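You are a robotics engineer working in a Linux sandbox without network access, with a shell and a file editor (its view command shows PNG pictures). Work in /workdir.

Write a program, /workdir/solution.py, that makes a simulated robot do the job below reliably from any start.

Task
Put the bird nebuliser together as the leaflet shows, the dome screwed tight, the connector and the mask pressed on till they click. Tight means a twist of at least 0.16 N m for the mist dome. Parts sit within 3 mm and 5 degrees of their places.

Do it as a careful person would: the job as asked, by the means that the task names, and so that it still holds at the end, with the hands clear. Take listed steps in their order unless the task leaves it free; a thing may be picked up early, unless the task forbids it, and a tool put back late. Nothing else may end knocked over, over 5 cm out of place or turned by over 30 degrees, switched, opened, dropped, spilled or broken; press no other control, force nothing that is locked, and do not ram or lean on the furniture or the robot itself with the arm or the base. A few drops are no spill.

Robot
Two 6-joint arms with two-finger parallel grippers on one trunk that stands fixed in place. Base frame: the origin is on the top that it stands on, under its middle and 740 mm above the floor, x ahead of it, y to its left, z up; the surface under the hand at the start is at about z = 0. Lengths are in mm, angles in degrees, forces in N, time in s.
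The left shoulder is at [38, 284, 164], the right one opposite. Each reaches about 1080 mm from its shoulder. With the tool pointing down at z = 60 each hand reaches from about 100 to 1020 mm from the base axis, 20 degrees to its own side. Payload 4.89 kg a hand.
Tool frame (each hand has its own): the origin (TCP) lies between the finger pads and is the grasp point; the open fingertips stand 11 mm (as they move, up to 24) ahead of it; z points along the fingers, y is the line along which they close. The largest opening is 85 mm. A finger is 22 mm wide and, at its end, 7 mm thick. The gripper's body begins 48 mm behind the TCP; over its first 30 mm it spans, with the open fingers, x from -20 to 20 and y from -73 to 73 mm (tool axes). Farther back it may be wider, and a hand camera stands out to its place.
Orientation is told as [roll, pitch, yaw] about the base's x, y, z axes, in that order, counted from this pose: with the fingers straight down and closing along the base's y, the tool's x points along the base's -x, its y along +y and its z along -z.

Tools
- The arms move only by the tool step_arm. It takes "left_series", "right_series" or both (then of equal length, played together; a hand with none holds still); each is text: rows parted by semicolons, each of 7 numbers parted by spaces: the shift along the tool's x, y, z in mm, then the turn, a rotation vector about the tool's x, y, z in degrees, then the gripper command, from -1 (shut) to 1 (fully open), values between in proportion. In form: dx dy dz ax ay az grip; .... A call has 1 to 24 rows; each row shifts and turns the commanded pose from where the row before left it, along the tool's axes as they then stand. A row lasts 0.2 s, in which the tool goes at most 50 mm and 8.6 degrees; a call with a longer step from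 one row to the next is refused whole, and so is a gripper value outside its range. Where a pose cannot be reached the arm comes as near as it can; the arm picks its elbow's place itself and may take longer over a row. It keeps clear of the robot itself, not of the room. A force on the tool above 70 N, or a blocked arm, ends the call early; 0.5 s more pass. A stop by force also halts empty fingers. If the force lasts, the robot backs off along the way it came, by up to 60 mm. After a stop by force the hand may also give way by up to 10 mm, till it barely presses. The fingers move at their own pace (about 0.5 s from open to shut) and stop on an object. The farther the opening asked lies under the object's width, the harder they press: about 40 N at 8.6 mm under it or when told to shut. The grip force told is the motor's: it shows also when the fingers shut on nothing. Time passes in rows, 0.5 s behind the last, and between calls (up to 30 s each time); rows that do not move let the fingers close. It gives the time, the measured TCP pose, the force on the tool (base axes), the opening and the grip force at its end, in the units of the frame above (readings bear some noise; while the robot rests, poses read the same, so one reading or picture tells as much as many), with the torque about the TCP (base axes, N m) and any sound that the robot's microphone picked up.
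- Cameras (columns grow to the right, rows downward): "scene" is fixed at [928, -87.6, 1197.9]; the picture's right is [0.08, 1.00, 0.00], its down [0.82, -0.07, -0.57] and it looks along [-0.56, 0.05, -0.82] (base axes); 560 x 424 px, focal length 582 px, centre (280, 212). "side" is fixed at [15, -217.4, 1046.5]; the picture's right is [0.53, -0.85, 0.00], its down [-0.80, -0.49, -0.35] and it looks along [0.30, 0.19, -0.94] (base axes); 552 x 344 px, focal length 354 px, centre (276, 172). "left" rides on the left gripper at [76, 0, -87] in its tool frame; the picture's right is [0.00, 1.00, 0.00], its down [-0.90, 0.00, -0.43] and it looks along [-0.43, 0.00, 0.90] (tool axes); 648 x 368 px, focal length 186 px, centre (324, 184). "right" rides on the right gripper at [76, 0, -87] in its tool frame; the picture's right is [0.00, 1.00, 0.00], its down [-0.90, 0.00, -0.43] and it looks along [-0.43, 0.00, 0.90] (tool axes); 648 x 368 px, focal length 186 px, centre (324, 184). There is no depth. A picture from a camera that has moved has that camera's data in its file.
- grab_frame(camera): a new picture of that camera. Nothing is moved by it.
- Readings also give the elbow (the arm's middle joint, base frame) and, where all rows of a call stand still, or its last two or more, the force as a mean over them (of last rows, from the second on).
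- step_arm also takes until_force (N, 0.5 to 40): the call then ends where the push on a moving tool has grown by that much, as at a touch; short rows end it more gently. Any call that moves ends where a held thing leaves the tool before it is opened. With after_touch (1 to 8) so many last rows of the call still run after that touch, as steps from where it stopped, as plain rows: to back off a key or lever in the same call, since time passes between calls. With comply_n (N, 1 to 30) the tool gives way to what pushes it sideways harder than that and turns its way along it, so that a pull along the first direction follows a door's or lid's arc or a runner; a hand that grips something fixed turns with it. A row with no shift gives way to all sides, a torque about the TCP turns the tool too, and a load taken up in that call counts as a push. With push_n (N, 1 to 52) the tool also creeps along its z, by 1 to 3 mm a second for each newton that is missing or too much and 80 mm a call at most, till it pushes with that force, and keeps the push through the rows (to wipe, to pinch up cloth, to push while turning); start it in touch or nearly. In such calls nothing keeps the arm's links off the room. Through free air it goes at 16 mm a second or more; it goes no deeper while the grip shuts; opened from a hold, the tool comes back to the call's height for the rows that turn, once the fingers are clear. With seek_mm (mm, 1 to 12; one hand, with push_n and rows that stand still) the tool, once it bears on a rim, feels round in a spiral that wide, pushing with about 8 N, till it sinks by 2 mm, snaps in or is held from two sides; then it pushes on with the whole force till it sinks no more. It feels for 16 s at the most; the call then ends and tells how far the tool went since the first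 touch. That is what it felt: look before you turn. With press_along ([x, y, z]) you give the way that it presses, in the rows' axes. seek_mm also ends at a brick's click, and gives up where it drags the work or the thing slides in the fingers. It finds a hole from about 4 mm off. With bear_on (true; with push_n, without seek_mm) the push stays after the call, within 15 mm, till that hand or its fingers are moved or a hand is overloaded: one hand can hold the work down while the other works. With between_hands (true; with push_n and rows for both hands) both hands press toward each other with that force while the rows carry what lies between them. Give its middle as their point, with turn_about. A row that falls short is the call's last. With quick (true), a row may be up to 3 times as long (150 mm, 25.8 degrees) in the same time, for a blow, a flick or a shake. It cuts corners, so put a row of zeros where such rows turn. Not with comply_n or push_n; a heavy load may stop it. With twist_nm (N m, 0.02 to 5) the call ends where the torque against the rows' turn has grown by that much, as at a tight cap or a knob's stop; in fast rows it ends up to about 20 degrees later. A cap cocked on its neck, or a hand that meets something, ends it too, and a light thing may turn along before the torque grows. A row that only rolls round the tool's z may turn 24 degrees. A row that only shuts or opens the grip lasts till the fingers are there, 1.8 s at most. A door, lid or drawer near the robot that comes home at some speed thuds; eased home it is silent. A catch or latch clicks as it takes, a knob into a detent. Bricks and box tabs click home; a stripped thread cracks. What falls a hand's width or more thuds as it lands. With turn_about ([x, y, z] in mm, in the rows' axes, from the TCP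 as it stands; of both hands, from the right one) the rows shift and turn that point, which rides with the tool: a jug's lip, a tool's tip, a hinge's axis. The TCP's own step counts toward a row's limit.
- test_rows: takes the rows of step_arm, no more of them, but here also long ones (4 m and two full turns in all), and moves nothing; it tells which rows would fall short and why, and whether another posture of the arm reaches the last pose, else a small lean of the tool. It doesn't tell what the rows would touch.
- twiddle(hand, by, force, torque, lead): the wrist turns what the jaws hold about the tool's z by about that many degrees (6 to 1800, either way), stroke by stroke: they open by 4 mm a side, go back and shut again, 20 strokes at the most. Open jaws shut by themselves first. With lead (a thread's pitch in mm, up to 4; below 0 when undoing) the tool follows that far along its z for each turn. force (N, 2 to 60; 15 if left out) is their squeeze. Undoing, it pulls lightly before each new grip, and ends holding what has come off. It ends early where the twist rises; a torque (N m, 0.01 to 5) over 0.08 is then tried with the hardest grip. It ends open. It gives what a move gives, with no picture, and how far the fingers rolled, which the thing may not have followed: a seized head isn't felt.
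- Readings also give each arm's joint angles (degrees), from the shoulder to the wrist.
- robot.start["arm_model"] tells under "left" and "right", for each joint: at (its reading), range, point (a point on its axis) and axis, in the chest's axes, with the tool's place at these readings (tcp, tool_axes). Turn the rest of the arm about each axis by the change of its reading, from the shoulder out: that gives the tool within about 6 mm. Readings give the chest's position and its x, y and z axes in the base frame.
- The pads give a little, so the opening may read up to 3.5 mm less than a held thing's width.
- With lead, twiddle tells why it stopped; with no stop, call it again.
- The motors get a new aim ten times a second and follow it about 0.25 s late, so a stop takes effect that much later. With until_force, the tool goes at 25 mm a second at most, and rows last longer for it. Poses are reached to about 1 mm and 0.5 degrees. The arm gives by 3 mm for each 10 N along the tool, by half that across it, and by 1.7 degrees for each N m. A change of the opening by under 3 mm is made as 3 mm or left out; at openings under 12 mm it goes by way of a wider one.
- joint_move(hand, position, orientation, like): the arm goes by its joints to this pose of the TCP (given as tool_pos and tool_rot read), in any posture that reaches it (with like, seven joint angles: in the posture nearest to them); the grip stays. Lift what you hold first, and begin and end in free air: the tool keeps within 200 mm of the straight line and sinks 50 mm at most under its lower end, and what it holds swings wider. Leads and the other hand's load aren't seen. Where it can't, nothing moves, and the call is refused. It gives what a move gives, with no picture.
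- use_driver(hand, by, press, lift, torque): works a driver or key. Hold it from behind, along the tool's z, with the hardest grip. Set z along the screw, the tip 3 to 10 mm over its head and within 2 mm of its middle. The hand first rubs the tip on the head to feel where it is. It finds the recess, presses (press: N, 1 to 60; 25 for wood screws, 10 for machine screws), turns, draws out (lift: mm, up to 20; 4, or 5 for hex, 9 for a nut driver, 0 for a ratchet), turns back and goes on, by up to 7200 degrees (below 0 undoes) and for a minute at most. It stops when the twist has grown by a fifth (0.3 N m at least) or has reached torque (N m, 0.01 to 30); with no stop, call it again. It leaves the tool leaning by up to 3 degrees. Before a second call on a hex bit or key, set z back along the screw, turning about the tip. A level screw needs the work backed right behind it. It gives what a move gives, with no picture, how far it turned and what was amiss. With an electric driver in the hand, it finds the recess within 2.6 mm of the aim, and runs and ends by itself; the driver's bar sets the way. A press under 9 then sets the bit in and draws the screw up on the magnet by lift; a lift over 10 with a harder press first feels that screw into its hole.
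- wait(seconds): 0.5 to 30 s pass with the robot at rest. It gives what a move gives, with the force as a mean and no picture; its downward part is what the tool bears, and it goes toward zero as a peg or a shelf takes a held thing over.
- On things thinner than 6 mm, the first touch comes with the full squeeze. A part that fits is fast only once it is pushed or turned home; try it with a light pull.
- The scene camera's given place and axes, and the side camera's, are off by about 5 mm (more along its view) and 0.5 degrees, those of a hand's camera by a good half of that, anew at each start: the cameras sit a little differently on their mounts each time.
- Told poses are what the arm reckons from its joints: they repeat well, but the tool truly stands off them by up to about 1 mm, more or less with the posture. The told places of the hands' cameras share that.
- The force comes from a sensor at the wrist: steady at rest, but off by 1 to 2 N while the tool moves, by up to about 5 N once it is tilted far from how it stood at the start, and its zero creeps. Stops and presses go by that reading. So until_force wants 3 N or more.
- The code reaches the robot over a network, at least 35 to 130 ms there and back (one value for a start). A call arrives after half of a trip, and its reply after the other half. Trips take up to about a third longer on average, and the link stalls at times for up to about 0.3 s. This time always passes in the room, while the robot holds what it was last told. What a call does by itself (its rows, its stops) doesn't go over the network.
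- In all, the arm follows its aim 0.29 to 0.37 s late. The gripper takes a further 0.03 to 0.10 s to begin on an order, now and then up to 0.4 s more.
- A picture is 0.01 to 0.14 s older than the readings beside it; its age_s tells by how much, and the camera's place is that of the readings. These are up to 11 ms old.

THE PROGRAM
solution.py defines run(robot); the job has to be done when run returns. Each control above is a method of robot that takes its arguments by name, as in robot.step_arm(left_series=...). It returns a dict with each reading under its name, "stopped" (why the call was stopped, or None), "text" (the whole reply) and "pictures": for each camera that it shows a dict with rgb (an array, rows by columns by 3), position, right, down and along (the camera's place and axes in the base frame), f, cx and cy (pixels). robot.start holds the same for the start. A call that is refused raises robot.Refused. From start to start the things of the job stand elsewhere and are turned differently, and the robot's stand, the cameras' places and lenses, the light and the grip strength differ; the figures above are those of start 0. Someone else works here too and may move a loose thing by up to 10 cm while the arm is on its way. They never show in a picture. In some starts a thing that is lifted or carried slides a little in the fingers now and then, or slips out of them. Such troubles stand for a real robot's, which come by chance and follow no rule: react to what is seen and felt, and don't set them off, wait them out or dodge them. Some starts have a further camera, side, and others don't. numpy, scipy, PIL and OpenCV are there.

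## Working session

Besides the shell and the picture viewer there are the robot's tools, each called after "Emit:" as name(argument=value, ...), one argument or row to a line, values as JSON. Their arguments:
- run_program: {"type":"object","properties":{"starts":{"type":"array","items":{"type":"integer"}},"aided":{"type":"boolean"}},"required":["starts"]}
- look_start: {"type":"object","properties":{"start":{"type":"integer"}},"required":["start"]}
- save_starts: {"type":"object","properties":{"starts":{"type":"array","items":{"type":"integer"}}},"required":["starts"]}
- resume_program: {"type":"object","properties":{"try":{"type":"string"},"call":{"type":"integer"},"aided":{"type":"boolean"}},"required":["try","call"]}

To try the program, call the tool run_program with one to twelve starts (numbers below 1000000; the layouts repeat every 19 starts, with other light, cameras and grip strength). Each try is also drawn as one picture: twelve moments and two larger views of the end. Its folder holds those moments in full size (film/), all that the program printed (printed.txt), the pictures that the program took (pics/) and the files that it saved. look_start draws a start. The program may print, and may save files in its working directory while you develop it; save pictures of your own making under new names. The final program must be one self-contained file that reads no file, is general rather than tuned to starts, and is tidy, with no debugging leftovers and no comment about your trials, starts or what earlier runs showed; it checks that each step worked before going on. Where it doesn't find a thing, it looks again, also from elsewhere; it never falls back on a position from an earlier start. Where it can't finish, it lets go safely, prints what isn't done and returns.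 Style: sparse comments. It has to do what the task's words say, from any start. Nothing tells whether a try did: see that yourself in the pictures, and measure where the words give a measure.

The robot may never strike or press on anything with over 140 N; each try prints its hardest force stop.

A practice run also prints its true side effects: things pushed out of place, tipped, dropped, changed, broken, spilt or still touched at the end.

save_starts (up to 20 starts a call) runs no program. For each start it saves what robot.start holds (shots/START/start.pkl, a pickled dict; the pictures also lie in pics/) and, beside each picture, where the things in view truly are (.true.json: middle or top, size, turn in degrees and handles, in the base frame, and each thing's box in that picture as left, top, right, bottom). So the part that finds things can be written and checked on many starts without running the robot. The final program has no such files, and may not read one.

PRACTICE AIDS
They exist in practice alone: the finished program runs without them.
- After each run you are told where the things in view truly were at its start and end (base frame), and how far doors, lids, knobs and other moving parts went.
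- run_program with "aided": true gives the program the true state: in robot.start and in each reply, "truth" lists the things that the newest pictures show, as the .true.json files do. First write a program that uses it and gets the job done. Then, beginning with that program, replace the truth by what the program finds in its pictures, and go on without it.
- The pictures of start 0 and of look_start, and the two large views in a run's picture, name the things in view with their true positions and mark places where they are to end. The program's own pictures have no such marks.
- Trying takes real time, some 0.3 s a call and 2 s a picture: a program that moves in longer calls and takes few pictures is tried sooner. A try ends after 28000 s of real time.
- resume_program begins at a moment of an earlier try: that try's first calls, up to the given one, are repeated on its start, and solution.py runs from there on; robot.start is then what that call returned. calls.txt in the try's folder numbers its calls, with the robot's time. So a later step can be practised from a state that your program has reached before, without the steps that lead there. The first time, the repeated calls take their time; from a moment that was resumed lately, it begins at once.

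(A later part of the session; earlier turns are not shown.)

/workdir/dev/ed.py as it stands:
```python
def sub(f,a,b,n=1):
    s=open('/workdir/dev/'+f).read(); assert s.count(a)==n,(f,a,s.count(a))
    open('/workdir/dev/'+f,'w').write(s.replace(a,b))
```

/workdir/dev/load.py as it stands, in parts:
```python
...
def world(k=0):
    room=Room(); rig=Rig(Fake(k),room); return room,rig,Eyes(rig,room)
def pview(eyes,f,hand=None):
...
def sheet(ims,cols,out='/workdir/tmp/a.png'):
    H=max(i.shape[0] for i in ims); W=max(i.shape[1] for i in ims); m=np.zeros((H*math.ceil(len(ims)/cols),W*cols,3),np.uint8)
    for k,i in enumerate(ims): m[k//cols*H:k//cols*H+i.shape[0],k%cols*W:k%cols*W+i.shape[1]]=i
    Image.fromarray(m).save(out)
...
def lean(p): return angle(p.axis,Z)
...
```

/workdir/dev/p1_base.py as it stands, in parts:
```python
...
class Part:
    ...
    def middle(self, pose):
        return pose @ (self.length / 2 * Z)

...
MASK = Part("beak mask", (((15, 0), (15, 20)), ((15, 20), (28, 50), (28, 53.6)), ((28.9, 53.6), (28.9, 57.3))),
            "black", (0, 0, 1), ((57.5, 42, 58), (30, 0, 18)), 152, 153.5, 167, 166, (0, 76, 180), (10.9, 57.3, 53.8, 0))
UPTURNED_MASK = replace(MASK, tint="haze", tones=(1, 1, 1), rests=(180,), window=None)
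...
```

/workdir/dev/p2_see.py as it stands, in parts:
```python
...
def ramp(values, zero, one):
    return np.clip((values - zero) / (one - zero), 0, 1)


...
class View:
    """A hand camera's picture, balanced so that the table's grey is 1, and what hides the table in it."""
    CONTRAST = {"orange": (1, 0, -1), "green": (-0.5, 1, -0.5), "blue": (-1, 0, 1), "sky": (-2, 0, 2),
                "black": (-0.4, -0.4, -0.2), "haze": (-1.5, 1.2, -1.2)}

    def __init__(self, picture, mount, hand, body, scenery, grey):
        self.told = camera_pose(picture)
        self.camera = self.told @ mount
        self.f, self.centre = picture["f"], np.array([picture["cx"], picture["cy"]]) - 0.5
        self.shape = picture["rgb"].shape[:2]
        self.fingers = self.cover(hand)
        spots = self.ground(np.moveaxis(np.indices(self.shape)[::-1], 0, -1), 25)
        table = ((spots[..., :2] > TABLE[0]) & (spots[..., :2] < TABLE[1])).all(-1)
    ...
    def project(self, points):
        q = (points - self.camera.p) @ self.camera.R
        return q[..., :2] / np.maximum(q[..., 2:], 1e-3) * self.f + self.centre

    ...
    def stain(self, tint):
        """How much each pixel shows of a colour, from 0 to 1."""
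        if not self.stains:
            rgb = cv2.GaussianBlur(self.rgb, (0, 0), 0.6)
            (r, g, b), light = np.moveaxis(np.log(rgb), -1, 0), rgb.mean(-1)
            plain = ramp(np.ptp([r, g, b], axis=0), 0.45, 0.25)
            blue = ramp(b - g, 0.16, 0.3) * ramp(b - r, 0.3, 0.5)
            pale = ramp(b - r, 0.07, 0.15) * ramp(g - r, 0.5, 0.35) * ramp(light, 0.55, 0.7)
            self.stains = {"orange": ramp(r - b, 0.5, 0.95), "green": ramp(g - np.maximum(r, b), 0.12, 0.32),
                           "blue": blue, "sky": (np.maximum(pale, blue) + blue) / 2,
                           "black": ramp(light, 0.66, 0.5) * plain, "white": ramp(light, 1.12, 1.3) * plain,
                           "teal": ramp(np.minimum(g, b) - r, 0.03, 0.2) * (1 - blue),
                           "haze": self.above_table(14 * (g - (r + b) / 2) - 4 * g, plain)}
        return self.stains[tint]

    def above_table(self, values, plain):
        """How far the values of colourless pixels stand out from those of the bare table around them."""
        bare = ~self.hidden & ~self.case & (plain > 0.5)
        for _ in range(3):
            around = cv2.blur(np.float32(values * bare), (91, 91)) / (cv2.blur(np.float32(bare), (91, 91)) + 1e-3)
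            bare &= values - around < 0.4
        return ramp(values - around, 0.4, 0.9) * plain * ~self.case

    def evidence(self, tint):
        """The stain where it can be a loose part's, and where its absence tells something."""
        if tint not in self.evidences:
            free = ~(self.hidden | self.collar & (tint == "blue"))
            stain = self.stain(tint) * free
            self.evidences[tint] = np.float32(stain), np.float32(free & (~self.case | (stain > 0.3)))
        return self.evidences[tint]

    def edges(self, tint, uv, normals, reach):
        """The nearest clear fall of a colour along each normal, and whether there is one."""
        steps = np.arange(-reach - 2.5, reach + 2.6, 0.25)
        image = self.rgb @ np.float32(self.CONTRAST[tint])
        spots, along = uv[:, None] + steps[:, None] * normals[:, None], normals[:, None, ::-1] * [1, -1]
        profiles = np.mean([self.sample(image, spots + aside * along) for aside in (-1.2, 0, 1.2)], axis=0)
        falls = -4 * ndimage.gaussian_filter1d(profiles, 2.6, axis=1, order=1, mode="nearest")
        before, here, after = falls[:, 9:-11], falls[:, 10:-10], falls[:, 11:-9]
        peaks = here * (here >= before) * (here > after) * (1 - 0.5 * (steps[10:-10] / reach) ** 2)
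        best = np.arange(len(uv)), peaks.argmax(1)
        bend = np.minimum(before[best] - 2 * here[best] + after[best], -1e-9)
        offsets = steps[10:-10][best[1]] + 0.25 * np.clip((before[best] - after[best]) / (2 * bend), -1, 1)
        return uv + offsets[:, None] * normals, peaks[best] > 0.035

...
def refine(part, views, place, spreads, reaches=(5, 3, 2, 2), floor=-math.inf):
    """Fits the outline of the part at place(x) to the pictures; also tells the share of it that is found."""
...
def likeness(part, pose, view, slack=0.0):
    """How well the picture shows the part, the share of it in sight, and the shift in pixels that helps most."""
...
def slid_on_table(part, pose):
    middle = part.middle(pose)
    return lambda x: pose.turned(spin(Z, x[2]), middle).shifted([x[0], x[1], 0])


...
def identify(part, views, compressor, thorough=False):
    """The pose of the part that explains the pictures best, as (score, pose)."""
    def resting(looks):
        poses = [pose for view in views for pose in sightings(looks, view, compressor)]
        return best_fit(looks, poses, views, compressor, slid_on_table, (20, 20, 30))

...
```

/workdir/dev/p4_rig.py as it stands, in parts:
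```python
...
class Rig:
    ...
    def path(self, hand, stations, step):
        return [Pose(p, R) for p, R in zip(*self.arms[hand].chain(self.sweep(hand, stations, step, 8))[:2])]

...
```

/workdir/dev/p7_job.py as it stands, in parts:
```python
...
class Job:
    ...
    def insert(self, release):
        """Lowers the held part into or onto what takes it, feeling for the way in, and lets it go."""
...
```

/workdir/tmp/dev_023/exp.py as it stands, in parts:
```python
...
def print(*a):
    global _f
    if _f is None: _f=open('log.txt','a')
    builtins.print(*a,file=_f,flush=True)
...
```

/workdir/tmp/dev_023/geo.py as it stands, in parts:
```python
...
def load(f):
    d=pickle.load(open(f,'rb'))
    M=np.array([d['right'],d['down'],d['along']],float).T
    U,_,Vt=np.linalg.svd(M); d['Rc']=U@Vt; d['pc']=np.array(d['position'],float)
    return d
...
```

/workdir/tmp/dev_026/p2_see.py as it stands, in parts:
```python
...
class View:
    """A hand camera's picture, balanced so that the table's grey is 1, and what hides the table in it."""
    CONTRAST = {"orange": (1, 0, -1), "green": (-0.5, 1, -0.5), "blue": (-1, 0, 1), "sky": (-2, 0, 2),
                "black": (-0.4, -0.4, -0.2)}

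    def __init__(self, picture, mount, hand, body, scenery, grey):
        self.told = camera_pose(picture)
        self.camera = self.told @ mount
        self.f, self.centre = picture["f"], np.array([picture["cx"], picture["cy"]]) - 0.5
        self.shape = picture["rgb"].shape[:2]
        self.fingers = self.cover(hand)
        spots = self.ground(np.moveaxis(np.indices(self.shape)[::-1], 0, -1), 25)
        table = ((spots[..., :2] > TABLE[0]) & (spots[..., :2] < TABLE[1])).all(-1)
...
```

```bash
cd /workdir && cat dev/spy.py dev/load.py dev/ed.py tmp/drop.py tmp/mischief.py; cat dev/mc.py
```

```text
"""Development harness: logs calls, saves pictures with state and truth, logs fits."""
import pickle,time,builtins,math,numpy as np
np.set_printoptions(precision=2,suppress=True,linewidth=250)
F=None; T0=time.time()
def log(*a):
    global F
    if F is None: F=open('log.txt','a')
    builtins.print(*a,file=F,flush=True)
def short(t):
    if not t: return ''
    return 'UF' if 'changed by as much as was asked' in t else t[:200]
class Spy:
    def __init__(s,robot,G):
        s.r=robot; s.start=robot.start; s.Refused=robot.Refused; s.n=0; s.pic=0; s.state=robot.start; s.G=G; s.job=None; s.truth={}; s.lastpic=None; s.drops=0
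    def inject(s,f,k):
        j=s.job; h=j and j.hold
        if not h or len(k)>1 or h.hand+'_series' not in k or j.rig.asked[h.hand]>0 or h.part.name[-4:] not in s.which: return f(**k)
        rows=k[h.hand+'_series'].split(';'); u=s.rng.uniform()
        near=np.linalg.norm((j.rig.pose(h.hand).p-j.room.unit.p)[:2])<40
        if u>(s.pstack if near else s.prate*min(len(rows),12)/12) or np.linalg.norm([float(a) for a in rows[0].split()[:6]])<1: return f(**k)
        n=s.rng.integers(0,len(rows))+1; s.drops-=1; key=h.hand+'_series'
        if near: rows=['%.1f %.1f 0 0 %.1f 0 -1'%tuple(s.rng.normal(0,1,3)*[3,3,3])]; n=1
        f(**{key:';'.join(rows[:n])}); f(**{key:'0 0 0 0 0 0 %.2f'%min(1,(h.width+14)/42.5-1)}); r=dict(f(**{key:'0 0 0 0 0 0 -1'}))
        log('!!! dropped',h.part.name,'at',r[h.hand+'_tool_pos'],r[h.hand+'_tool_rot'],r[h.hand+'_grip_width']); r['stopped']='the held thing left the tool'; return r
    def __getattr__(s,name):
        f=getattr(s.r,name)
        def call(**k):
            s.n+=1
            try: r=s.inject(f,k) if name=='step_arm' and s.drops else f(**k)
            except s.Refused as e: log('#%d REFUSED'%s.n,name,e); raise
            if name=='grab_frame':
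                cam=k['camera']; d=dict(r['pictures'][cam]); d['state']={a:b for a,b in s.state.items() if a not in('pictures','text')}; d['truth']=r.get('truth'); d['hand']=cam
                j=s.job; P=lambda p:None if p is None else (p.p,p.R)
                if j: d['job']=dict(unit=P(j.room.unit),leaflet=P(j.room.leaflet),loose={a.name:P(b) for a,b in j.room.loose.items()},fitted={a.name:P(b) for a,b in j.room.fitted.items()},mount={h:P(m) for h,m in j.eyes.mount.items()},lens={h:P(m) for h,m in j.eyes.lens.items()},grey=dict(j.eyes.grey),neck=dict(j.neck),hold=j.hold and (j.hold.part.name,P(j.hold.pose),j.hold.width))
                s.pic+=1; pickle.dump(d,open('v%03d.pkl'%s.pic,'wb')); s.truth={t['name']:t for t in r.get('truth') or []}
                log('#%d pic v%03d %s'%(s.n,s.pic,cam))
            elif name=='test_rows':
                if 'every row is in reach' not in r['text']: log('#%d test_rows'%s.n,r['text'][:260].replace('\n',' '))
            else:
                s.state=r
                extra={a:r[a] for a in r if not a.startswith(('left_','right_','chest','stopped')) and 'joints allow' not in a and a not in('time','text','pictures','truth')}
                if name!='wait' or extra or r.get('stopped'):
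                    h=k.get('hand') or ('left' if 'left_series' in k else 'right')
                    o={a:b for a,b in k.items() if not a.endswith('series') and a not in('hand','press_along')}
                    log('#%d t%.0f'%(s.n,r['time']),name[:4],h[0],o or '',r[h+'_tool_pos'],r[h+'_tool_rot'],'F',r.get(h+'_mean force',r[h+'_ft_force']),'w',r[h+'_grip_width'],r[h+'_gripper_force'],short(r['stopped']),extra or '')
            return r
        return call
def instrument(G,robot):
    if 'arm_model' not in robot.start: robot.start['arm_model']=pickle.load(open('/workdir/shots/0/start.pkl','rb'))['arm_model']
    spy=Spy(robot,G); angle=G['angle']; Z=G['Z']
    def P(part,p): return 'None' if p is None else '%s lean %.1f dir %.0f'%(part.middle(p),angle(p.axis,Z),math.degrees(math.atan2(p.axis[1],p.axis[0])))
    def tr(part):
        t=spy.truth.get(part.name); return ' TRUE %s tilt %s yaw %s z %s'%(t['centre'],t['tilt'],t['yaw'],t['foot_top_z']) if t else ''
    def wrap(owner,name,after):
        f=owner[name] if isinstance(owner,dict) else getattr(owner,name)
        def g(*a,**k):
            t=time.time(); r=f(*a,**k); m=after(r,*a,**k)
            if m: log('   ',name,m,'(%.1fs)'%(time.time()-t))
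            return r
        owner.__setitem__(name,g) if isinstance(owner,dict) else setattr(owner,name,g)
    J=G['Job']; R=G['Rotation']
    wrap(J,'__init__',lambda r,j,rb:setattr(spy,'job',j))
    wrap(G,'identify',lambda r,part,*a,**k:'%s %.2f %s%s'%(part.name[-6:],r[0],P(part,r[1]),tr(part)) if r[1] is not None or part.name in spy.truth else '')
    wrap(G,'calibrate',lambda r,*a:'mount %s %s unit %s yaw %.2f share %.2f'%(r[0].p,R.from_matrix(r[0].R).as_rotvec(degrees=True),r[1].p,math.degrees(math.atan2(r[1].R[1,0],r[1].R[0,0])),r[2]))
    wrap(G,'best_place',lambda r,*a:'%s yaw %.1f score %.2f'%(r[0].p,math.degrees(math.atan2(r[0].R[1,0],r[0].R[0,0])),r[1]))
    wrap(G,'in_hand',lambda r,part,held,view,*a:'%s moved %s turn %.1f share %.2f -> %s%s'%(part.name[-6:],r[0].p-held.p,R.from_matrix(r[0].R@held.R.T).as_rotvec(degrees=True)[1],r[1],P(part,view.tool@r[0]),tr(part)))
    rf=G['refine']; last={}
    def refine(*a,**k): last['r']=rf(*a,**k); last.setdefault('first',last['r']); return last['r']
    G['refine']=refine
    fo=J.follow
    def follow(j,part,*a):
        b=j.room.loose[part]; last.pop('first',None)
        try: return fo(j,part,*a)
        finally: r=last['first']; log('    follow %s %.2f shift %s %s%s'%(part.name[-6:],r[1],part.middle(r[0])-part.middle(b),P(part,r[0]),tr(part)))
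    J.follow=follow
    wrap(J,'sits',lambda r,j,hand,part,*a,**k:'%s %s off %s lean %.1f share %.2f%s'%(part.name[-6:],r,last['r'][0].p-j.neck[hand]-part.seat*Z,angle(last['r'][0].axis,Z),last['r'][1],tr(part)))
    wrap(J,'reach_for',lambda m,*a,**k:'%s seats %s w %s score %.1f grasp %s %s release %s %s'%(m.hand,m.seats,m.width,m.score,m.grasp.p,m.grasp.axis,m.release.p,m.release.axis) if m else 'NONE')
    wrap(J,'level',lambda r,*a:'%.1f'%r if last.get('l')!=round(r,1) and not last.__setitem__('l',round(r,1)) else '')
    wrap(G['Rig'],'travel',lambda r,rig,h,g:'' if r else 'NO WAY %s %s %s'%(h,g.p,g.axis))
    def pr(*a): builtins.print(*a); log('>>>',*a,'[%.0fs]'%(time.time()-T0))
    G['print']=pr
    return spy
import pickle,sys,time,glob,os
for f in ('p1_base','p3_arm','p2_see','p4_rig','p5_plan','p6_eyes','p7_job'): exec(compile(open('/workdir/dev/%s.py'%f).read(),'/workdir/dev/%s.py'%f,'exec'))
from PIL import Image
class Fake:
    Refused=Exception
    def __init__(s,k=0): s.start=pickle.load(open('/workdir/shots/%d/start.pkl'%k,'rb'))
def world(k=0):
    room=Room(); rig=Rig(Fake(k),room); return room,rig,Eyes(rig,room)
def pview(eyes,f,hand=None):
    d=pickle.load(open(f,'rb')); eyes.rig.state=d['state']
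    hand=hand or d.get('hand') or min(HANDS,key=lambda h:np.linalg.norm(np.array(d['state'][h+'_tool_pos'])-d['position']))
    j=d.get('job')
    if j:
        P=lambda t:None if t is None else Pose(*t); N={p.name:p for p in PARTS}; room=eyes.room
        room.unit,room.leaflet=P(j['unit']),P(j['leaflet']); room.loose={N[a]:P(b) for a,b in j['loose'].items()}; room.fitted={N[a]:P(b) for a,b in j['fitted'].items()}
        eyes.mount={h:P(m) for h,m in j['mount'].items()}; eyes.lens={h:P(m) for h,m in j['lens'].items()}; eyes.grey=dict(j['grey'])
    v=eyes.view(hand,d); v.raw=d; v.neck=j and j['neck'].get(hand); v.hold=j and j['hold'] and (N[j['hold'][0]],P(j['hold'][1])); v.truth={t['name']:t for t in d.get('truth') or []}; v.hand=hand; return v
def show(v,items=(),scale=2,masks=True,crop=None):
    im=cv2.resize(v.raw['rgb'],None,fx=scale,fy=scale,interpolation=cv2.INTER_CUBIC)
    if masks:
        for m,c in ((v.hidden,(255,0,255)),(v.case,(0,255,255))):
            cs,_=cv2.findContours(cv2.resize(m.astype(np.uint8),None,fx=scale,fy=scale,interpolation=0),cv2.RETR_LIST,cv2.CHAIN_APPROX_NONE); cv2.drawContours(im,cs,-1,c,1)
    for part,pose in items:
        for u in v.project(pose@outline(part,pose,v)[0]):
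            x,y=np.round((u+.5)*scale-.5).astype(int)
            if 0<=x<im.shape[1] and 0<=y<im.shape[0]: im[y,x]=(255,0,0) if part is not CUP else (0,0,255)
    if crop: im=im[crop[1]*scale:crop[3]*scale,crop[0]*scale:crop[2]*scale]
    return im
def sheet(ims,cols,out='/workdir/tmp/a.png'):
    H=max(i.shape[0] for i in ims); W=max(i.shape[1] for i in ims); m=np.zeros((H*math.ceil(len(ims)/cols),W*cols,3),np.uint8)
    for k,i in enumerate(ims): m[k//cols*H:k//cols*H+i.shape[0],k%cols*W:k%cols*W+i.shape[1]]=i
    Image.fromarray(m).save(out)
def leaflet_truth(truth):
    t=[t for t in truth if t['name']=='leaflet' and t['centre'][0]<700][0]; R=spin(Z,t['yaw']+90); return Pose(np.array(t['centre'])*[1,1,0]-R@(96.5*X),R)
def yaw(p): return math.degrees(math.atan2(p.R[1,0],p.R[0,0]))
def lean(p): return angle(p.axis,Z)
def dirn(p): return math.degrees(math.atan2(p.axis[1],p.axis[0]))
np.set_printoptions(precision=2,suppress=True,linewidth=200)
def dots(v,part,pose,scale=4,crop=None,reach=2,floor=-99):
    pts,ns=outline(part,pose,v); uv=v.project(pose@pts); tg,ok=v.edges(part.tint,uv,ns,reach); sh=v.open_at(uv,v.fingers)&((pose@pts)[:,2]>floor)
    if crop is None: c=(uv.min(0)+uv.max(0))/2; crop=np.r_[c-80,c+80].astype(int)
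    im=cv2.resize(cv2.warpAffine(v.raw['rgb'],np.float32([[1,0,-crop[0]],[0,1,-crop[1]]]),(int(crop[2]-crop[0]),int(crop[3]-crop[1]))),None,fx=scale,fy=scale,interpolation=cv2.INTER_CUBIC)
    q=lambda u:tuple(np.round((u-crop[:2]+.5)*scale-.5).astype(int).tolist())
    for u,t,o,s in zip(uv,tg,ok,sh):
        if s: cv2.circle(im,q(u),1,(0,255,0) if o and np.linalg.norm(t-u)<1 else (255,255,0) if o else (255,0,0),-1)
        if s and o: cv2.line(im,q(u),q(t),(255,0,255),1)
    return im
def plot(groups,title='',size=420):
    allv=np.concatenate([g for g,_ in groups if len(g)]); lo,hi=allv.min(0),allv.max(0); im=np.full((size,size,3),255,np.uint8)
    q=lambda v:(int(30+(v[0]-lo[0])/(hi[0]-lo[0])*(size-40)),int(size-20-(v[1]-lo[1])/(hi[1]-lo[1])*(size-40)))
    for ax in (0,1):
        st=10**math.floor(math.log10((hi[ax]-lo[ax])/2)); st*=2 if (hi[ax]-lo[ax])/st>10 else 1
        for t in np.arange(math.ceil(lo[ax]/st)*st,hi[ax],st):
            a,b=lo.copy(),hi.copy(); a[ax]=b[ax]=t; cv2.line(im,q(a),q(b),(220,220,220),1); x,y=q(a); cv2.putText(im,'%g'%t,(x-10,y+14) if ax==0 else (0,y+4),0,0.35,(0,0,0))
    for g,c in groups:
        for v in g: cv2.circle(im,q(v),1,c,-1)
    cv2.putText(im,title,(40,14),0,0.5,(0,0,0)); return im
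def sub(f,a,b,n=1):
    s=open('/workdir/dev/'+f).read(); assert s.count(a)==n,(f,a,s.count(a))
    open('/workdir/dev/'+f,'w').write(s.replace(a,b))
    robot.rng=np.random.default_rng(int(abs(robot.start['left_tool_pos'][0])*10+abs(robot.start['right_tool_pos'][1])*7+robot.start['pictures']['left']['rgb'].sum()%1000))
    robot.drops=4; robot.prate=0.35; robot.pstack=0.15; robot.which=(' cup','ffle','dome','ctor','mask')
    _run(robot)
    import os
    k=int(os.getcwd().split('start')[1]); plan=PLANS[k%len(PLANS)]
    job=Job(robot); N={p.name[-4:]:p for p in PARTS}
    job.prepare(); real=Planner.leans; rc=Planner.landing; ro=Planner.roomiest
    def roomiest(s,h,tools,w,solids):
        for up in (0,8,16):
            r=ro(s,h,[t.shifted(up*Z) for t in tools],w,solids)
            if r[1]: break
        return r[0]-up,r[1]
    for name,leans in plan:
        part=N[name]
        for lean in leans:
          for attempt in range(3):
            try:
                Planner.leans=staticmethod(lambda part:(lean,)); Planner.roomiest=roomiest
                Planner.landing=lambda s,h,p,held,w,spot,aw=None:rc(s,h,p,held,w,spot) if abs(held.axis[1])<.5 else (0,None)
                job.free_hand(); job.eyes.locate(part); m=job.reach_for(part,False)
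                if not m: print('no move',name,lean); break
                job.take(part,m); job.set_down(m.release); print('!!! turned',name,lean); break
            except Trouble as t: print('mischief trouble',t)
    Planner.leans=staticmethod(real); Planner.landing=rc; Planner.roomiest=ro
    job.free_hand(); job.room.loose.clear(); job.eyes.search(); job.prepare=lambda:None
    try: job.assemble()
    except Trouble as t: print('Stopped',t)
    job.withdraw()
PLANS=[[(' cup',(90,)),('mask',(76,170))],[(' cup',(90,170)),('ffle',(105,))],[('ctor',(175,)),('mask',(76,170))],[('ffle',(105,175)),(' cup',(90,)),('mask',(76,))]]
exec(open('/workdir/dev/load.py').read())
def layouts():
    f='/workdir/dev/layouts.pkl'
    if not os.path.exists(f):
        L={}
        for k in range(19):
            room,rig,eyes=world(k); d=glob.glob('/workdir/runs/01[78]_start%d'%k)[0]
            vs=[pview(eyes,'%s/%s_%s.pkl'%(d,a,h),h) for a in ('sv','sw') for h in HANDS]
            u=find_compressor(vs); T={}
            for v in vs+[pview(eyes,'%s/up_%s.pkl'%(d,h),h) for h in HANDS]: T.update({t['name']:t for t in v.raw['truth'] if t['name']!='leaflet' or t['centre'][0]<700})
            lf=leaflet_truth(list(T.values()))
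            L[k]=dict(unit=np.array([round((u.p[0]-28)/50)*50+28,round((u.p[1]-10)/50)*50+10,0.]),leaflet=(lf.p,lf.R),parts={n:(t['centre'],t['yaw'],t['tilt']) for n,t in T.items()}); print(k,u.p,L[k]['unit'],yaw(u))
        pickle.dump(L,open(f,'wb'))
    return pickle.load(open(f,'rb'))
def setup(k,L):
    room,rig,eyes=world(k); l=L[k]; room.unit=upright(l['unit']); room.leaflet=Pose(*l['leaflet'])
    for p in PARTS:
        c,y,t=l['parts'][p.name]; room.loose[p]=p.resting(c,heading(y) if t>45 else Z)
    rig.pose=lambda h:PARKED[h]
    return room,rig,Planner(rig,room)
def simulate(room,rig,pl,part):
    out=[]
    for stage in range(4):
        pose=room.loose[part]; t=time.time()
        for n,m in enumerate(pl.moves(part,pose,True)):
            arm=rig.arms[m.hand]
            if next(rig.routes(m.hand,arm.joints(PARKED[m.hand]),m.grasp.shifted(-BACK_OFF*m.grasp.axis),hand_points(min(m.width+m.slack,85)),45),None): break
        else: return out+['NO GRIP']
        held=m.grasp.inv()@pose; del room.loose[part]
        goal=m.release.shifted((room.top()+16-part.seat)*Z if m.seats else 35*Z)
        way=next(rig.routes(m.hand,arm.joints(m.grasp.shifted(BACK_OFF*Z)),goal,np.concatenate([hand_points(m.width),held@part.points()]),30),None)
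        sight=angle(m.grasp@[76,0,-87]-part.middle(pose),pose.axis)
        out.append('%s%s%s w%.0f s%.0f t%.0f/%.0f v%.0f %.1fs%s'%(m.hand[0],'D' if m.seats else 'S','*'*n,m.width,m.slack,angle(m.grasp.axis,-Z),angle(m.release.axis,-Z),sight,time.time()-t,'' if way else ' NOWAY'))
        if m.seats: return out
        p=m.release@held; l=min(part.rests,key=lambda r:abs(r-lean(p)))
        room.loose[part]=part.resting(part.middle(p),spin(np.cross(Z,p.axis)+1e-6*X,l)@Z)
    return out+['LOOP']
def scatter(room,rig,part,rng,far=100,leans=None,gap=8):
    p0=room.loose[part]; solids=room.solids(part)+MAST+[rod(b*[1,1,0],b,80) for b in (a.base*a.flip for a in rig.arms.values())]
    while True:
        c=part.middle(p0)+heading(rng.uniform(0,360))*rng.uniform(.3,1)*far
        pose=part.resting(c,spin(heading(rng.uniform(0,360)),rng.choice(leans) if leans else lean(p0))@Z)
        if min(s(pose@part.points()).min() for s in solids)>gap: room.loose[part]=pose; return min(s(pose@part.points()).min() for s in solids)
if __name__=='__main__':
    L=layouts(); mode=sys.argv[1]; rng=np.random.default_rng(int(sys.argv[2]) if len(sys.argv)>2 else 0)
    for k in range(19):
        room,rig,pl=setup(k,L)
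        for part in PARTS:
            g=None
            if mode=='move': g=scatter(room,rig,part,rng)
            if mode=='drop':
                room.loose[part]=upright(room.unit.p+rng.normal(0,40,3)); g=scatter(room,rig,part,rng,160,part.rests,1)
            p=room.loose[part]
            if mode!='base' or part in (DOME,CONNECTOR) or 1: r=simulate(room,rig,pl,part)
            print(k,part.name[-4:],part.middle(p).round(),'lean %.0f dir %.0f'%(lean(p),dirn(p)),'gap %.0f'%g if g else '',' | '.join(r),flush=True)
            room.loose.pop(part,None); room.fitted[part]=upright(room.unit.p+part.seat*Z)
```

View /workdir/start0/pics/000_scene.png

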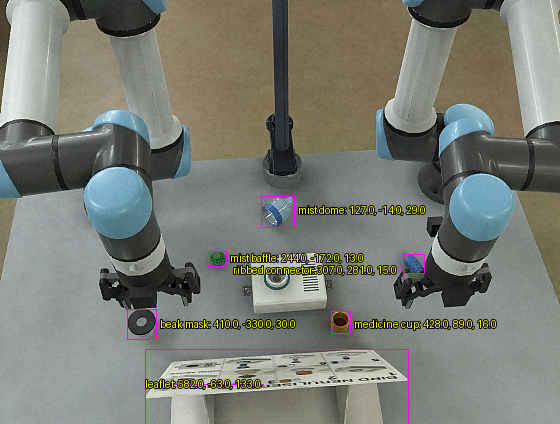

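```bash
cd /workdir && cat > tmp/t.py <<'E'
exec(open('/workdir/dev/load.py').read())
M=pickle.load(open('/workdir/tmp/masks.pkl','rb')); print(len(M)); 
import collections
print(collections.Counter(m[0].split('/')[-2] for m in M)); print(M[:3])
E
python3 tmp/t.py; ls runs | tail -40; df -h /workdir | tail -1
```

```text
107
Counter({'028_start62': 34, '028_start71': 34, '028_start68': 13, '026_start41': 11, '027_start66': 10, '027_start64': 5})
[('/workdir/runs/028_start62/v039.pkl', array([ 180., -120.,   30.]), np.float64(477.80185223584056)), ('/workdir/runs/028_start62/v040.pkl', array([ 180., -120.,   30.]), np.float64(570.069592242912)), ('/workdir/runs/028_start62/v046.pkl', array([ 180., -120.,   30.]), np.float64(546.397099187029))]
024_start33
024_start35
024_start36
024_start37
025_start0
025_start1
025_start2
025_start3
026_start38
026_start39
026_start40
026_start41
026_start42
026_start43
026_start44
026_start45
026_start46
026_start47
026_start48
026_start55
027_start60
027_start61
027_start62
027_start63
027_start64
027_start65
027_start66
027_start67
028_start60
028_start61
028_start62
028_start63
028_start64
028_start65
028_start66
028_start67
028_start68
028_start69
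028_start70
028_start71
/dev/vda        252G  9.2G   72G  12% /
```

```bash
cd /workdir && cat > tmp/t.py <<'E'
import sys; sys.path.insert(0,'/workdir/dev')
from ed import sub
sub('p2_see.py','''                "black": (-0.4, -0.4, -0.2), "haze": (-1.5, 1.2, -1.2)}
''','''                "black": (-0.4, -0.4, -0.2)}
''')
sub('p2_see.py','''        if not self.stains:
            rgb = cv2.GaussianBlur(self.rgb, (0, 0), 0.6)''','''        if not self.stains:
            rgb = cv2.GaussianBlur(self.rgb, (0, 0), 0.6)''')
sub('p2_see.py','''                           "haze": self.above_table(14 * (g - (r + b) / 2) - 4 * g, plain)}
        return self.stains[tint]

    def above_table(self, values, plain):
        """How far the values of colourless pixels stand out from those of the bare table around them."""
        bare = ~self.hidden & ~self.case & (plain > 0.5)
        for _ in range(3):
            around = cv2.blur(np.float32(values * bare), (91, 91)) / (cv2.blur(np.float32(bare), (91, 91)) + 1e-3)
            bare &= values - around < 0.4
        return ramp(values - around, 0.4, 0.9) * plain * ~self.case
''','''                           "haze": self.haze(cv2.GaussianBlur(g - (r + b) / 2, (0, 0), 0.8), plain)}
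        return self.stains[tint]

    def haze(self, greenness, plain):
        """Clear plastic is a shade greener than the bare table around it."""
        plain = cv2.erode(plain, np.ones((3, 3)))
        bare = ~self.hidden & ~self.case & (plain > 0.5)
        for _ in range(3):
            around = cv2.blur(greenness * bare, (91, 91)) / (cv2.blur(np.float32(bare), (91, 91)) + 1e-3)
            bare &= abs(greenness - around) < 0.02
        return ramp(greenness - around, 0.007, 0.02) * plain * ~self.case
''')
sub('p2_see.py','''        image = self.rgb @ np.float32(self.CONTRAST[tint])
''','''        image = self.rgb @ np.float32(self.CONTRAST[tint]) if tint in self.CONTRAST else 0.3 * self.stain(tint)
''')
E
python3 tmp/t.py; cat > tmp/t1.py <<'E'
exec(open('/workdir/dev/load.py').read())
M=pickle.load(open('/workdir/tmp/masks.pkl','rb'))
room,rig,eyes=world(); ims=[]
import collections
by=collections.defaultdict(list)
for f,c,d in M: by[f.split('/')[-2]].append((f,c,d))
for k,L in by.items():
    L=sorted(L,key=lambda m:m[2]); pick=[L[0],L[len(L)//3],L[2*len(L)//3],L[-1]]
    for f,c,d in pick:
        v=pview(eyes,f); pose=UPTURNED_MASK.resting(c,-Z); uv=v.project(MASK.middle(pose)); x,y=(uv-60).astype(int)
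        cr=lambda im:cv2.resize(cv2.warpAffine(im,np.float32([[1,0,-x],[0,1,-y]]),(120,120)),None,fx=1.5,fy=1.5)
        s=np.uint8(255*v.stain('haze'))
        ims+= [cr(v.raw['rgb']),cr(np.dstack([s,s,s]))]
        print(k,f[-8:],c,'%.0f'%d,np.round(likeness(UPTURNED_MASK,pose,v,0.08)[:2],2),'%.2f'%refine(UPTURNED_MASK,[v],slid_on_table(MASK,pose),(1,1,1.5),(4,2,2))[1])
sheet(ims,8)
E
python3 tmp/t1.py
```

```text
028_start62 v093.pkl [ 180. -120.   30.] 134 [0.92 0.73] 0.53
028_start62 v080.pkl [ 180. -120.   30.] 189 [0.66 1.  ] 0.68
028_start62 v128.pkl [  79. -177.   30.] 463 [0.93 1.  ] 0.53
028_start62 v115.pkl [  79. -177.   30.] 620 [0.97 1.  ] 0.84
028_start68 v029.pkl [ 150. -105.   30.] 187 [0.92 1.  ] 0.71
028_start68 v151.pkl [ 150. -105.   30.] 331 [0.97 0.99] 0.81
028_start68 v057.pkl [ 150. -105.   30.] 419 [0.92 1.  ] 0.89
028_start68 v164.pkl [ 150. -105.   30.] 774 [0. 0.] 0.00
028_start71 v133.pkl [367. -85.  30.] 187 [0.91 1.  ] 0.83
028_start71 v171.pkl [367. -85.  30.] 327 [0.96 1.  ] 0.95
028_start71 v108.pkl [367. -85.  30.] 452 [0.92 1.  ] 0.91
028_start71 v105.pkl [367. -85.  30.] 708 [0.94 0.8 ] 0.58
026_start41 v198.pkl [ 210. -174.   30.] 186 [0.99 1.  ] 0.71
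026_start41 v077.pkl [ 210. -174.   30.] 188 [0.98 1.  ] 0.69
026_start41 v088.pkl [ 210. -174.   30.] 244 [0.99 1.  ] 0.98
026_start41 v071.pkl [ 210. -174.   30.] 600 [0.98 1.  ] 0.98
027_start64 v041.pkl [ 262. -236.   30.] 420 [0.96 1.  ] 0.98
027_start64 v035.pkl [ 262. -236.   30.] 471 [0.95 1.  ] 0.99
027_start64 v042.pkl [ 262. -236.   30.] 581 [0.98 1.  ] 0.97
027_start64 v036.pkl [ 262. -236.   30.] 642 [0.99 1.  ] 0.97
027_start66 v029.pkl [ 423. -325.   30.] 455 [0.97 1.  ] 0.94
027_start66 v037.pkl [ 423. -325.   30.] 493 [0.83 0.46] 0.69
027_start66 v038.pkl [ 423. -325.   30.] 682 [0.97 1.  ] 0.77
027_start66 v036.pkl [ 423. -325.   30.] 782 [0.99 1.  ] 1.00
```

View /workdir/tmp/a.png

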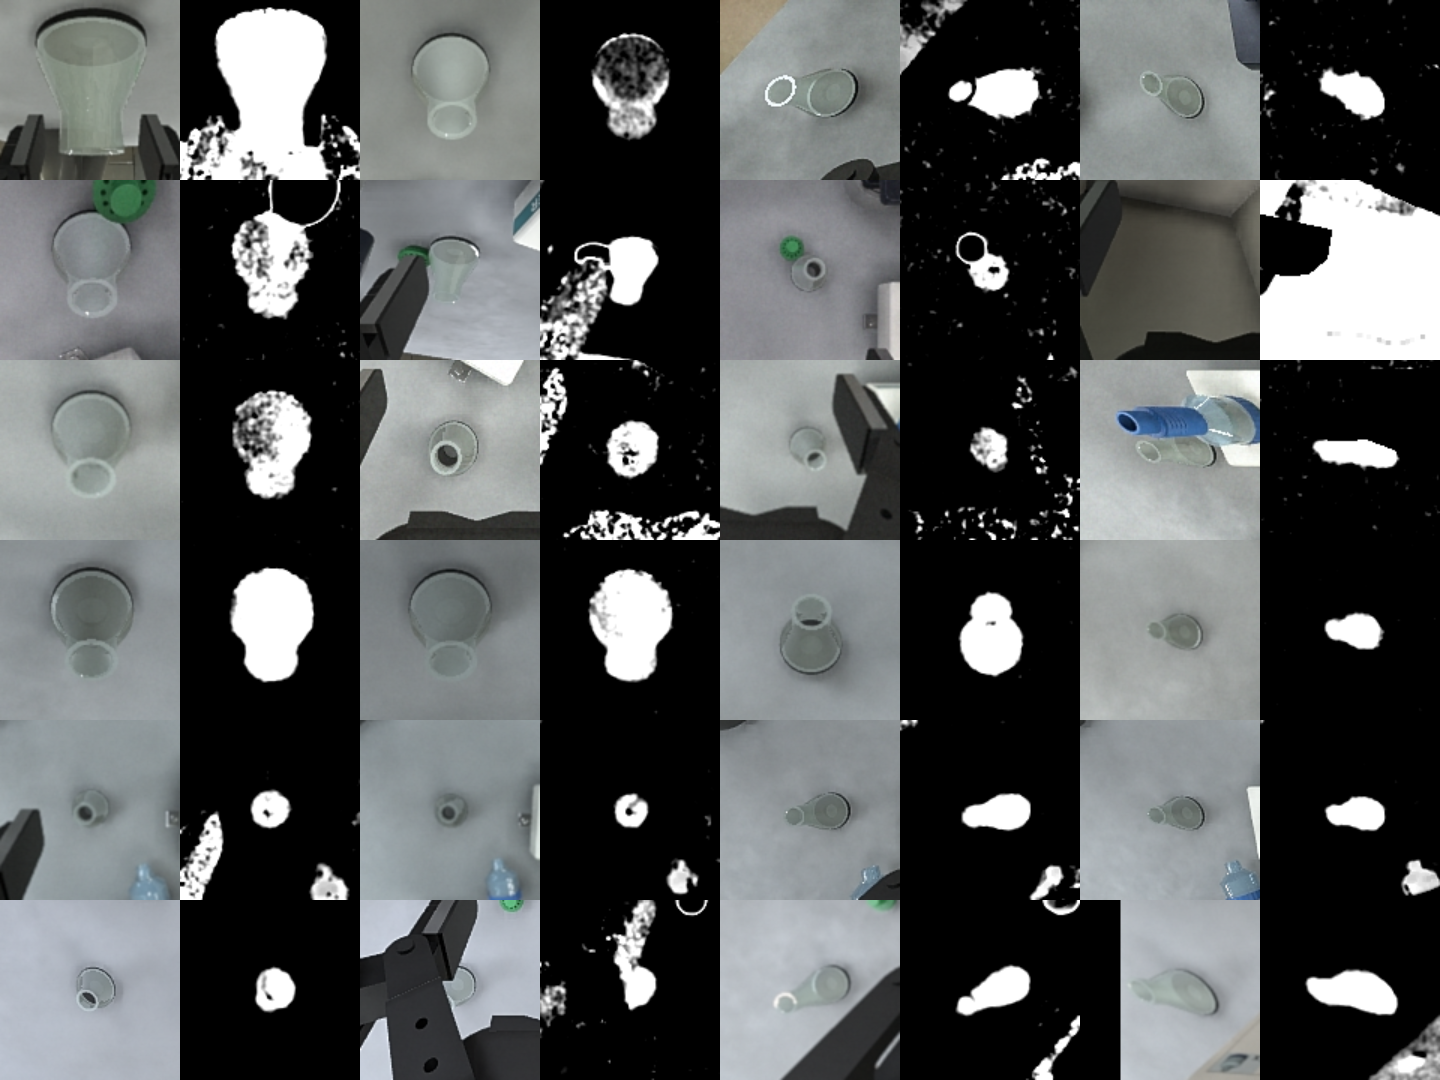

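```bash
cd /workdir && cat > tmp/t2.py <<'E'
exec(open('/workdir/dev/load.py').read())
M=pickle.load(open('/workdir/tmp/masks.pkl','rb'))
room,rig,eyes=world()
D={f:(c,d) for f,c,d in M}
nxt=lambda f:f[:-7]+'%03d.pkl'%(int(f[-7:-4])+1)
skip=None
for f,c,d in sorted(M,key=lambda m:m[0]):
    if f==skip or nxt(f) not in D or np.linalg.norm(D[nxt(f)][0]-c)>1: continue
    skip=nxt(f); vs=[pview(eyes,g) for g in (f,nxt(f))]; t=time.time()
    s,p=identify(MASK,vs,room.unit,True)
    print(f[-20:-4],'%.0f %.0f'%(d,D[skip][1]),'%.2f'%s,None if p is None else ('lean %.0f'%lean(p),MASK.middle(p)-c),'%.1fs'%(time.time()-t))
E
python3 tmp/t2.py
```

```text
026_start41/v071 600 470 0.89 ('lean 180', array([ 0.1 , -0.3 , -1.35])) 1.3s
026_start41/v077 188 187 0.80 ('lean 180', array([ 0.87, -0.82, -1.35])) 2.0s
027_start64/v035 471 642 0.82 ('lean 180', array([ 3.55, -2.36, -1.35])) 2.1s
027_start64/v041 420 581 0.75 ('lean 180', array([ 1.71, -6.71, -1.35])) 0.9s
027_start66/v029 455 684 0.86 ('lean 180', array([ 3.43, -0.92, -1.35])) 2.5s
027_start66/v031 522 731 0.90 ('lean 180', array([ 3.94,  0.63, -1.35])) 0.8s
027_start66/v035 470 782 0.84 ('lean 180', array([ 3.56,  0.25, -1.35])) 0.6s
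027_start66/v037 493 682 0.83 ('lean 180', array([ 3.24, -0.27, -1.35])) 0.7s
028_start62/v039 478 570 0.83 ('lean 180', array([ 1.73,  0.96, -1.35])) 1.1s
028_start62/v057 309 158 0.78 ('lean 180', array([ 0.53, -0.57, -1.35])) 2.8s
028_start62/v059 235 181 0.69 ('lean 180', array([ 0.02,  0.1 , -1.35])) 1.2s
028_start62/v079 340 189 0.76 ('lean 180', array([ 0.46,  0.18, -1.35])) 0.5s
028_start62/v090 189 190 0.76 ('lean 180', array([ 0.25,  0.62, -1.35])) 0.6s
028_start62/v092 185 134 0.79 ('lean 180', array([-0.23, -1.28, -1.35])) 1.5s
028_start62/v108 620 493 0.84 ('lean 180', array([ 1.08, -0.57, -1.35])) 1.4s
028_start62/v110 186 189 0.83 ('lean 180', array([ 0.24,  1.18, -1.35])) 0.9s
028_start62/v126 551 427 0.88 ('lean 180', array([ 1.28,  0.07, -1.35])) 0.8s
028_start62/v148 188 187 0.86 ('lean 180', array([ 0.12,  0.89, -1.35])) 1.9s
028_start62/v166 493 432 0.91 ('lean 180', array([-0.49, -1.28, -1.35])) 0.4s
028_start68/v027 485 565 0.89 ('lean 180', array([-1.2 ,  1.89, -1.35])) 1.1s
028_start68/v029 187 189 0.78 ('lean 180', array([ 1.03,  0.1 , -1.35])) 4.1s
028_start68/v057 419 497 0.91 ('lean 180', array([-1.33,  0.59, -1.35])) 1.2s
028_start68/v059 402 397 0.88 ('lean 180', array([-0.32, -0.31, -1.35])) 1.7s
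028_start68/v151 331 302 0.86 ('lean 180', array([-1.91, -3.4 , -1.35])) 1.0s
028_start71/v100 438 509 0.81 ('lean 180', array([ 1.45,  0.77, -1.35])) 2.4s
028_start71/v102 502 566 0.84 ('lean 180', array([ 0.92,  0.34, -1.35])) 2.9s
028_start71/v104 584 708 0.77 ('lean 180', array([-0.49, -0.94, -1.35])) 0.6s
028_start71/v106 611 520 0.81 ('lean 180', array([ 0.47,  2.17, -1.35])) 0.9s
028_start71/v108 452 512 0.89 ('lean 180', array([ 1.56,  1.76, -1.35])) 0.8s
028_start71/v110 335 281 0.84 ('lean 180', array([ 1.52, -1.07, -1.35])) 2.4s
028_start71/v112 188 189 0.66 ('lean 180', array([ 0.12,  0.75, -1.35])) 1.6s
028_start71/v118 189 189 0.71 ('lean 180', array([ 0.69, -0.02, -1.35])) 2.7s
028_start71/v130 390 373 0.82 ('lean 180', array([ 0.83,  0.05, -1.35])) 1.8s
028_start71/v132 187 187 0.69 ('lean 180', array([ 23.92, 810.09,  -1.35])) 1.1s
028_start71/v156 337 400 0.85 ('lean 180', array([ 0.69, -1.42, -1.35])) 0.3s
028_start71/v170 371 327 0.81 ('lean 180', array([ 0.45, -0.76, -1.35])) 0.7s
028_start71/v194 355 400 0.82 ('lean 180', array([ 1.15, -0.9 , -1.35])) 1.0s
```

```bash
cd /workdir && cat > tmp/t2.py <<'E'
exec(open('/workdir/dev/load.py').read())
M=pickle.load(open('/workdir/tmp/masks.pkl','rb'))
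room,rig,eyes=world()
V=[(pview(eyes,f),c,d,f) for f,c,d in M if d<260]
print(len(V))
def variant(sig,lo,hi,mode):
    out=[]
    for v,c,d,f in V:
        v.stain('haze'); v.evidences={}
        rgb=cv2.GaussianBlur(v.rgb,(0,0),0.6); r,g,b=np.moveaxis(np.log(rgb),-1,0); plain=cv2.erode(ramp(np.ptp([r,g,b],axis=0),0.45,0.25),np.ones((3,3)))
        gr=cv2.GaussianBlur(g-(r+b)/2,(0,0),sig); bare=~v.hidden&~v.case&(plain>.5)
        for _ in range(3):
            ar=cv2.blur(gr*bare,(K,K))/(cv2.blur(np.float32(bare),(K,K))+1e-3); bare&=abs(gr-ar)<T
        v.stains['haze']=ramp(gr-ar,lo,hi)*plain*~v.case
        pose=UPTURNED_MASK.resting(c,-Z); v.evidence('haze')
        if mode=='raw': v.stains['haze']=np.clip(gr-ar,-0.01,0.06)*35*plain*~v.case
        if mode=='sqrt': v.stains['haze']=np.sqrt(ramp(gr-ar,0.003,0.06))*2*plain*~v.case
        p,sh=refine(UPTURNED_MASK,[v],slid_on_table(MASK,pose),(1,1,1.5),(4,2,2))
        out.append((likeness(UPTURNED_MASK,p,v)[0],sh,np.linalg.norm((p.p-pose.p)[:2])))
    out=np.array(out); print(K,T,sig,lo,hi,mode,'like min %.2f mean %.2f  share min %.2f mean %.2f  err mean %.2f max %.2f'%(out[:,0].min(),out[:,0].mean(),out[:,1].min(),out[:,1].mean(),out[:,2].mean(),out[:,2].max())); return out
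for K,T in ((91,0.02),(151,0.012),(201,0.012)):
  for sig,lo,hi,mode in [(0.8,.007,.02,'r'),(0.8,.007,.02,'raw'),(0.8,.007,.02,'sqrt'),(1.2,.005,.014,'r'),(1.2,.005,.014,'raw'),(0.4,.005,.014,'raw')]: o=variant(sig,lo,hi,mode)
E
python3 tmp/t2.py
```

```text
37
91 0.02 0.8 0.007 0.02 r like min 0.29 mean 0.86  share min 0.29 mean 0.76  err mean 1.15 max 2.13
91 0.02 0.8 0.007 0.02 raw like min 0.29 mean 0.86  share min 0.37 mean 0.78  err mean 1.09 max 2.11
91 0.02 0.8 0.007 0.02 sqrt like min 0.29 mean 0.86  share min 0.47 mean 0.75  err mean 1.31 max 2.29
91 0.02 1.2 0.005 0.014 r like min 0.46 mean 0.92  share min 0.41 mean 0.76  err mean 1.23 max 2.22
91 0.02 1.2 0.005 0.014 raw like min 0.46 mean 0.92  share min 0.32 mean 0.75  err mean 1.05 max 1.96
91 0.02 0.4 0.005 0.014 raw like min 0.50 mean 0.91  share min 0.47 mean 0.79  err mean 1.13 max 2.16
151 0.012 0.8 0.007 0.02 r like min 0.62 mean 0.94  share min 0.52 mean 0.78  err mean 1.19 max 2.08
151 0.012 0.8 0.007 0.02 raw like min 0.62 mean 0.94  share min 0.37 mean 0.78  err mean 1.09 max 2.11
151 0.012 0.8 0.007 0.02 sqrt like min 0.62 mean 0.94  share min 0.47 mean 0.66  err mean 1.22 max 2.25
151 0.012 1.2 0.005 0.014 r like min 0.85 mean 0.96  share min 0.45 mean 0.70  err mean 1.25 max 2.09
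151 0.012 1.2 0.005 0.014 raw like min 0.84 mean 0.96  share min 0.32 mean 0.76  err mean 1.04 max 1.96
151 0.012 0.4 0.005 0.014 raw like min 0.83 mean 0.95  share min 0.47 mean 0.79  err mean 1.13 max 2.15
201 0.012 0.8 0.007 0.02 r like min 0.78 mean 0.95  share min 0.52 mean 0.78  err mean 1.19 max 2.08
201 0.012 0.8 0.007 0.02 raw like min 0.78 mean 0.94  share min 0.37 mean 0.78  err mean 1.09 max 2.11
201 0.012 0.8 0.007 0.02 sqrt like min 0.78 mean 0.94  share min 0.45 mean 0.66  err mean 1.21 max 2.19
201 0.012 1.2 0.005 0.014 r like min 0.90 mean 0.96  share min 0.44 mean 0.70  err mean 1.25 max 2.09
201 0.012 1.2 0.005 0.014 raw like min 0.90 mean 0.96  share min 0.33 mean 0.76  err mean 1.04 max 1.96
201 0.012 0.4 0.005 0.014 raw like min 0.90 mean 0.95  share min 0.48 mean 0.79  err mean 1.13 max 2.15
```

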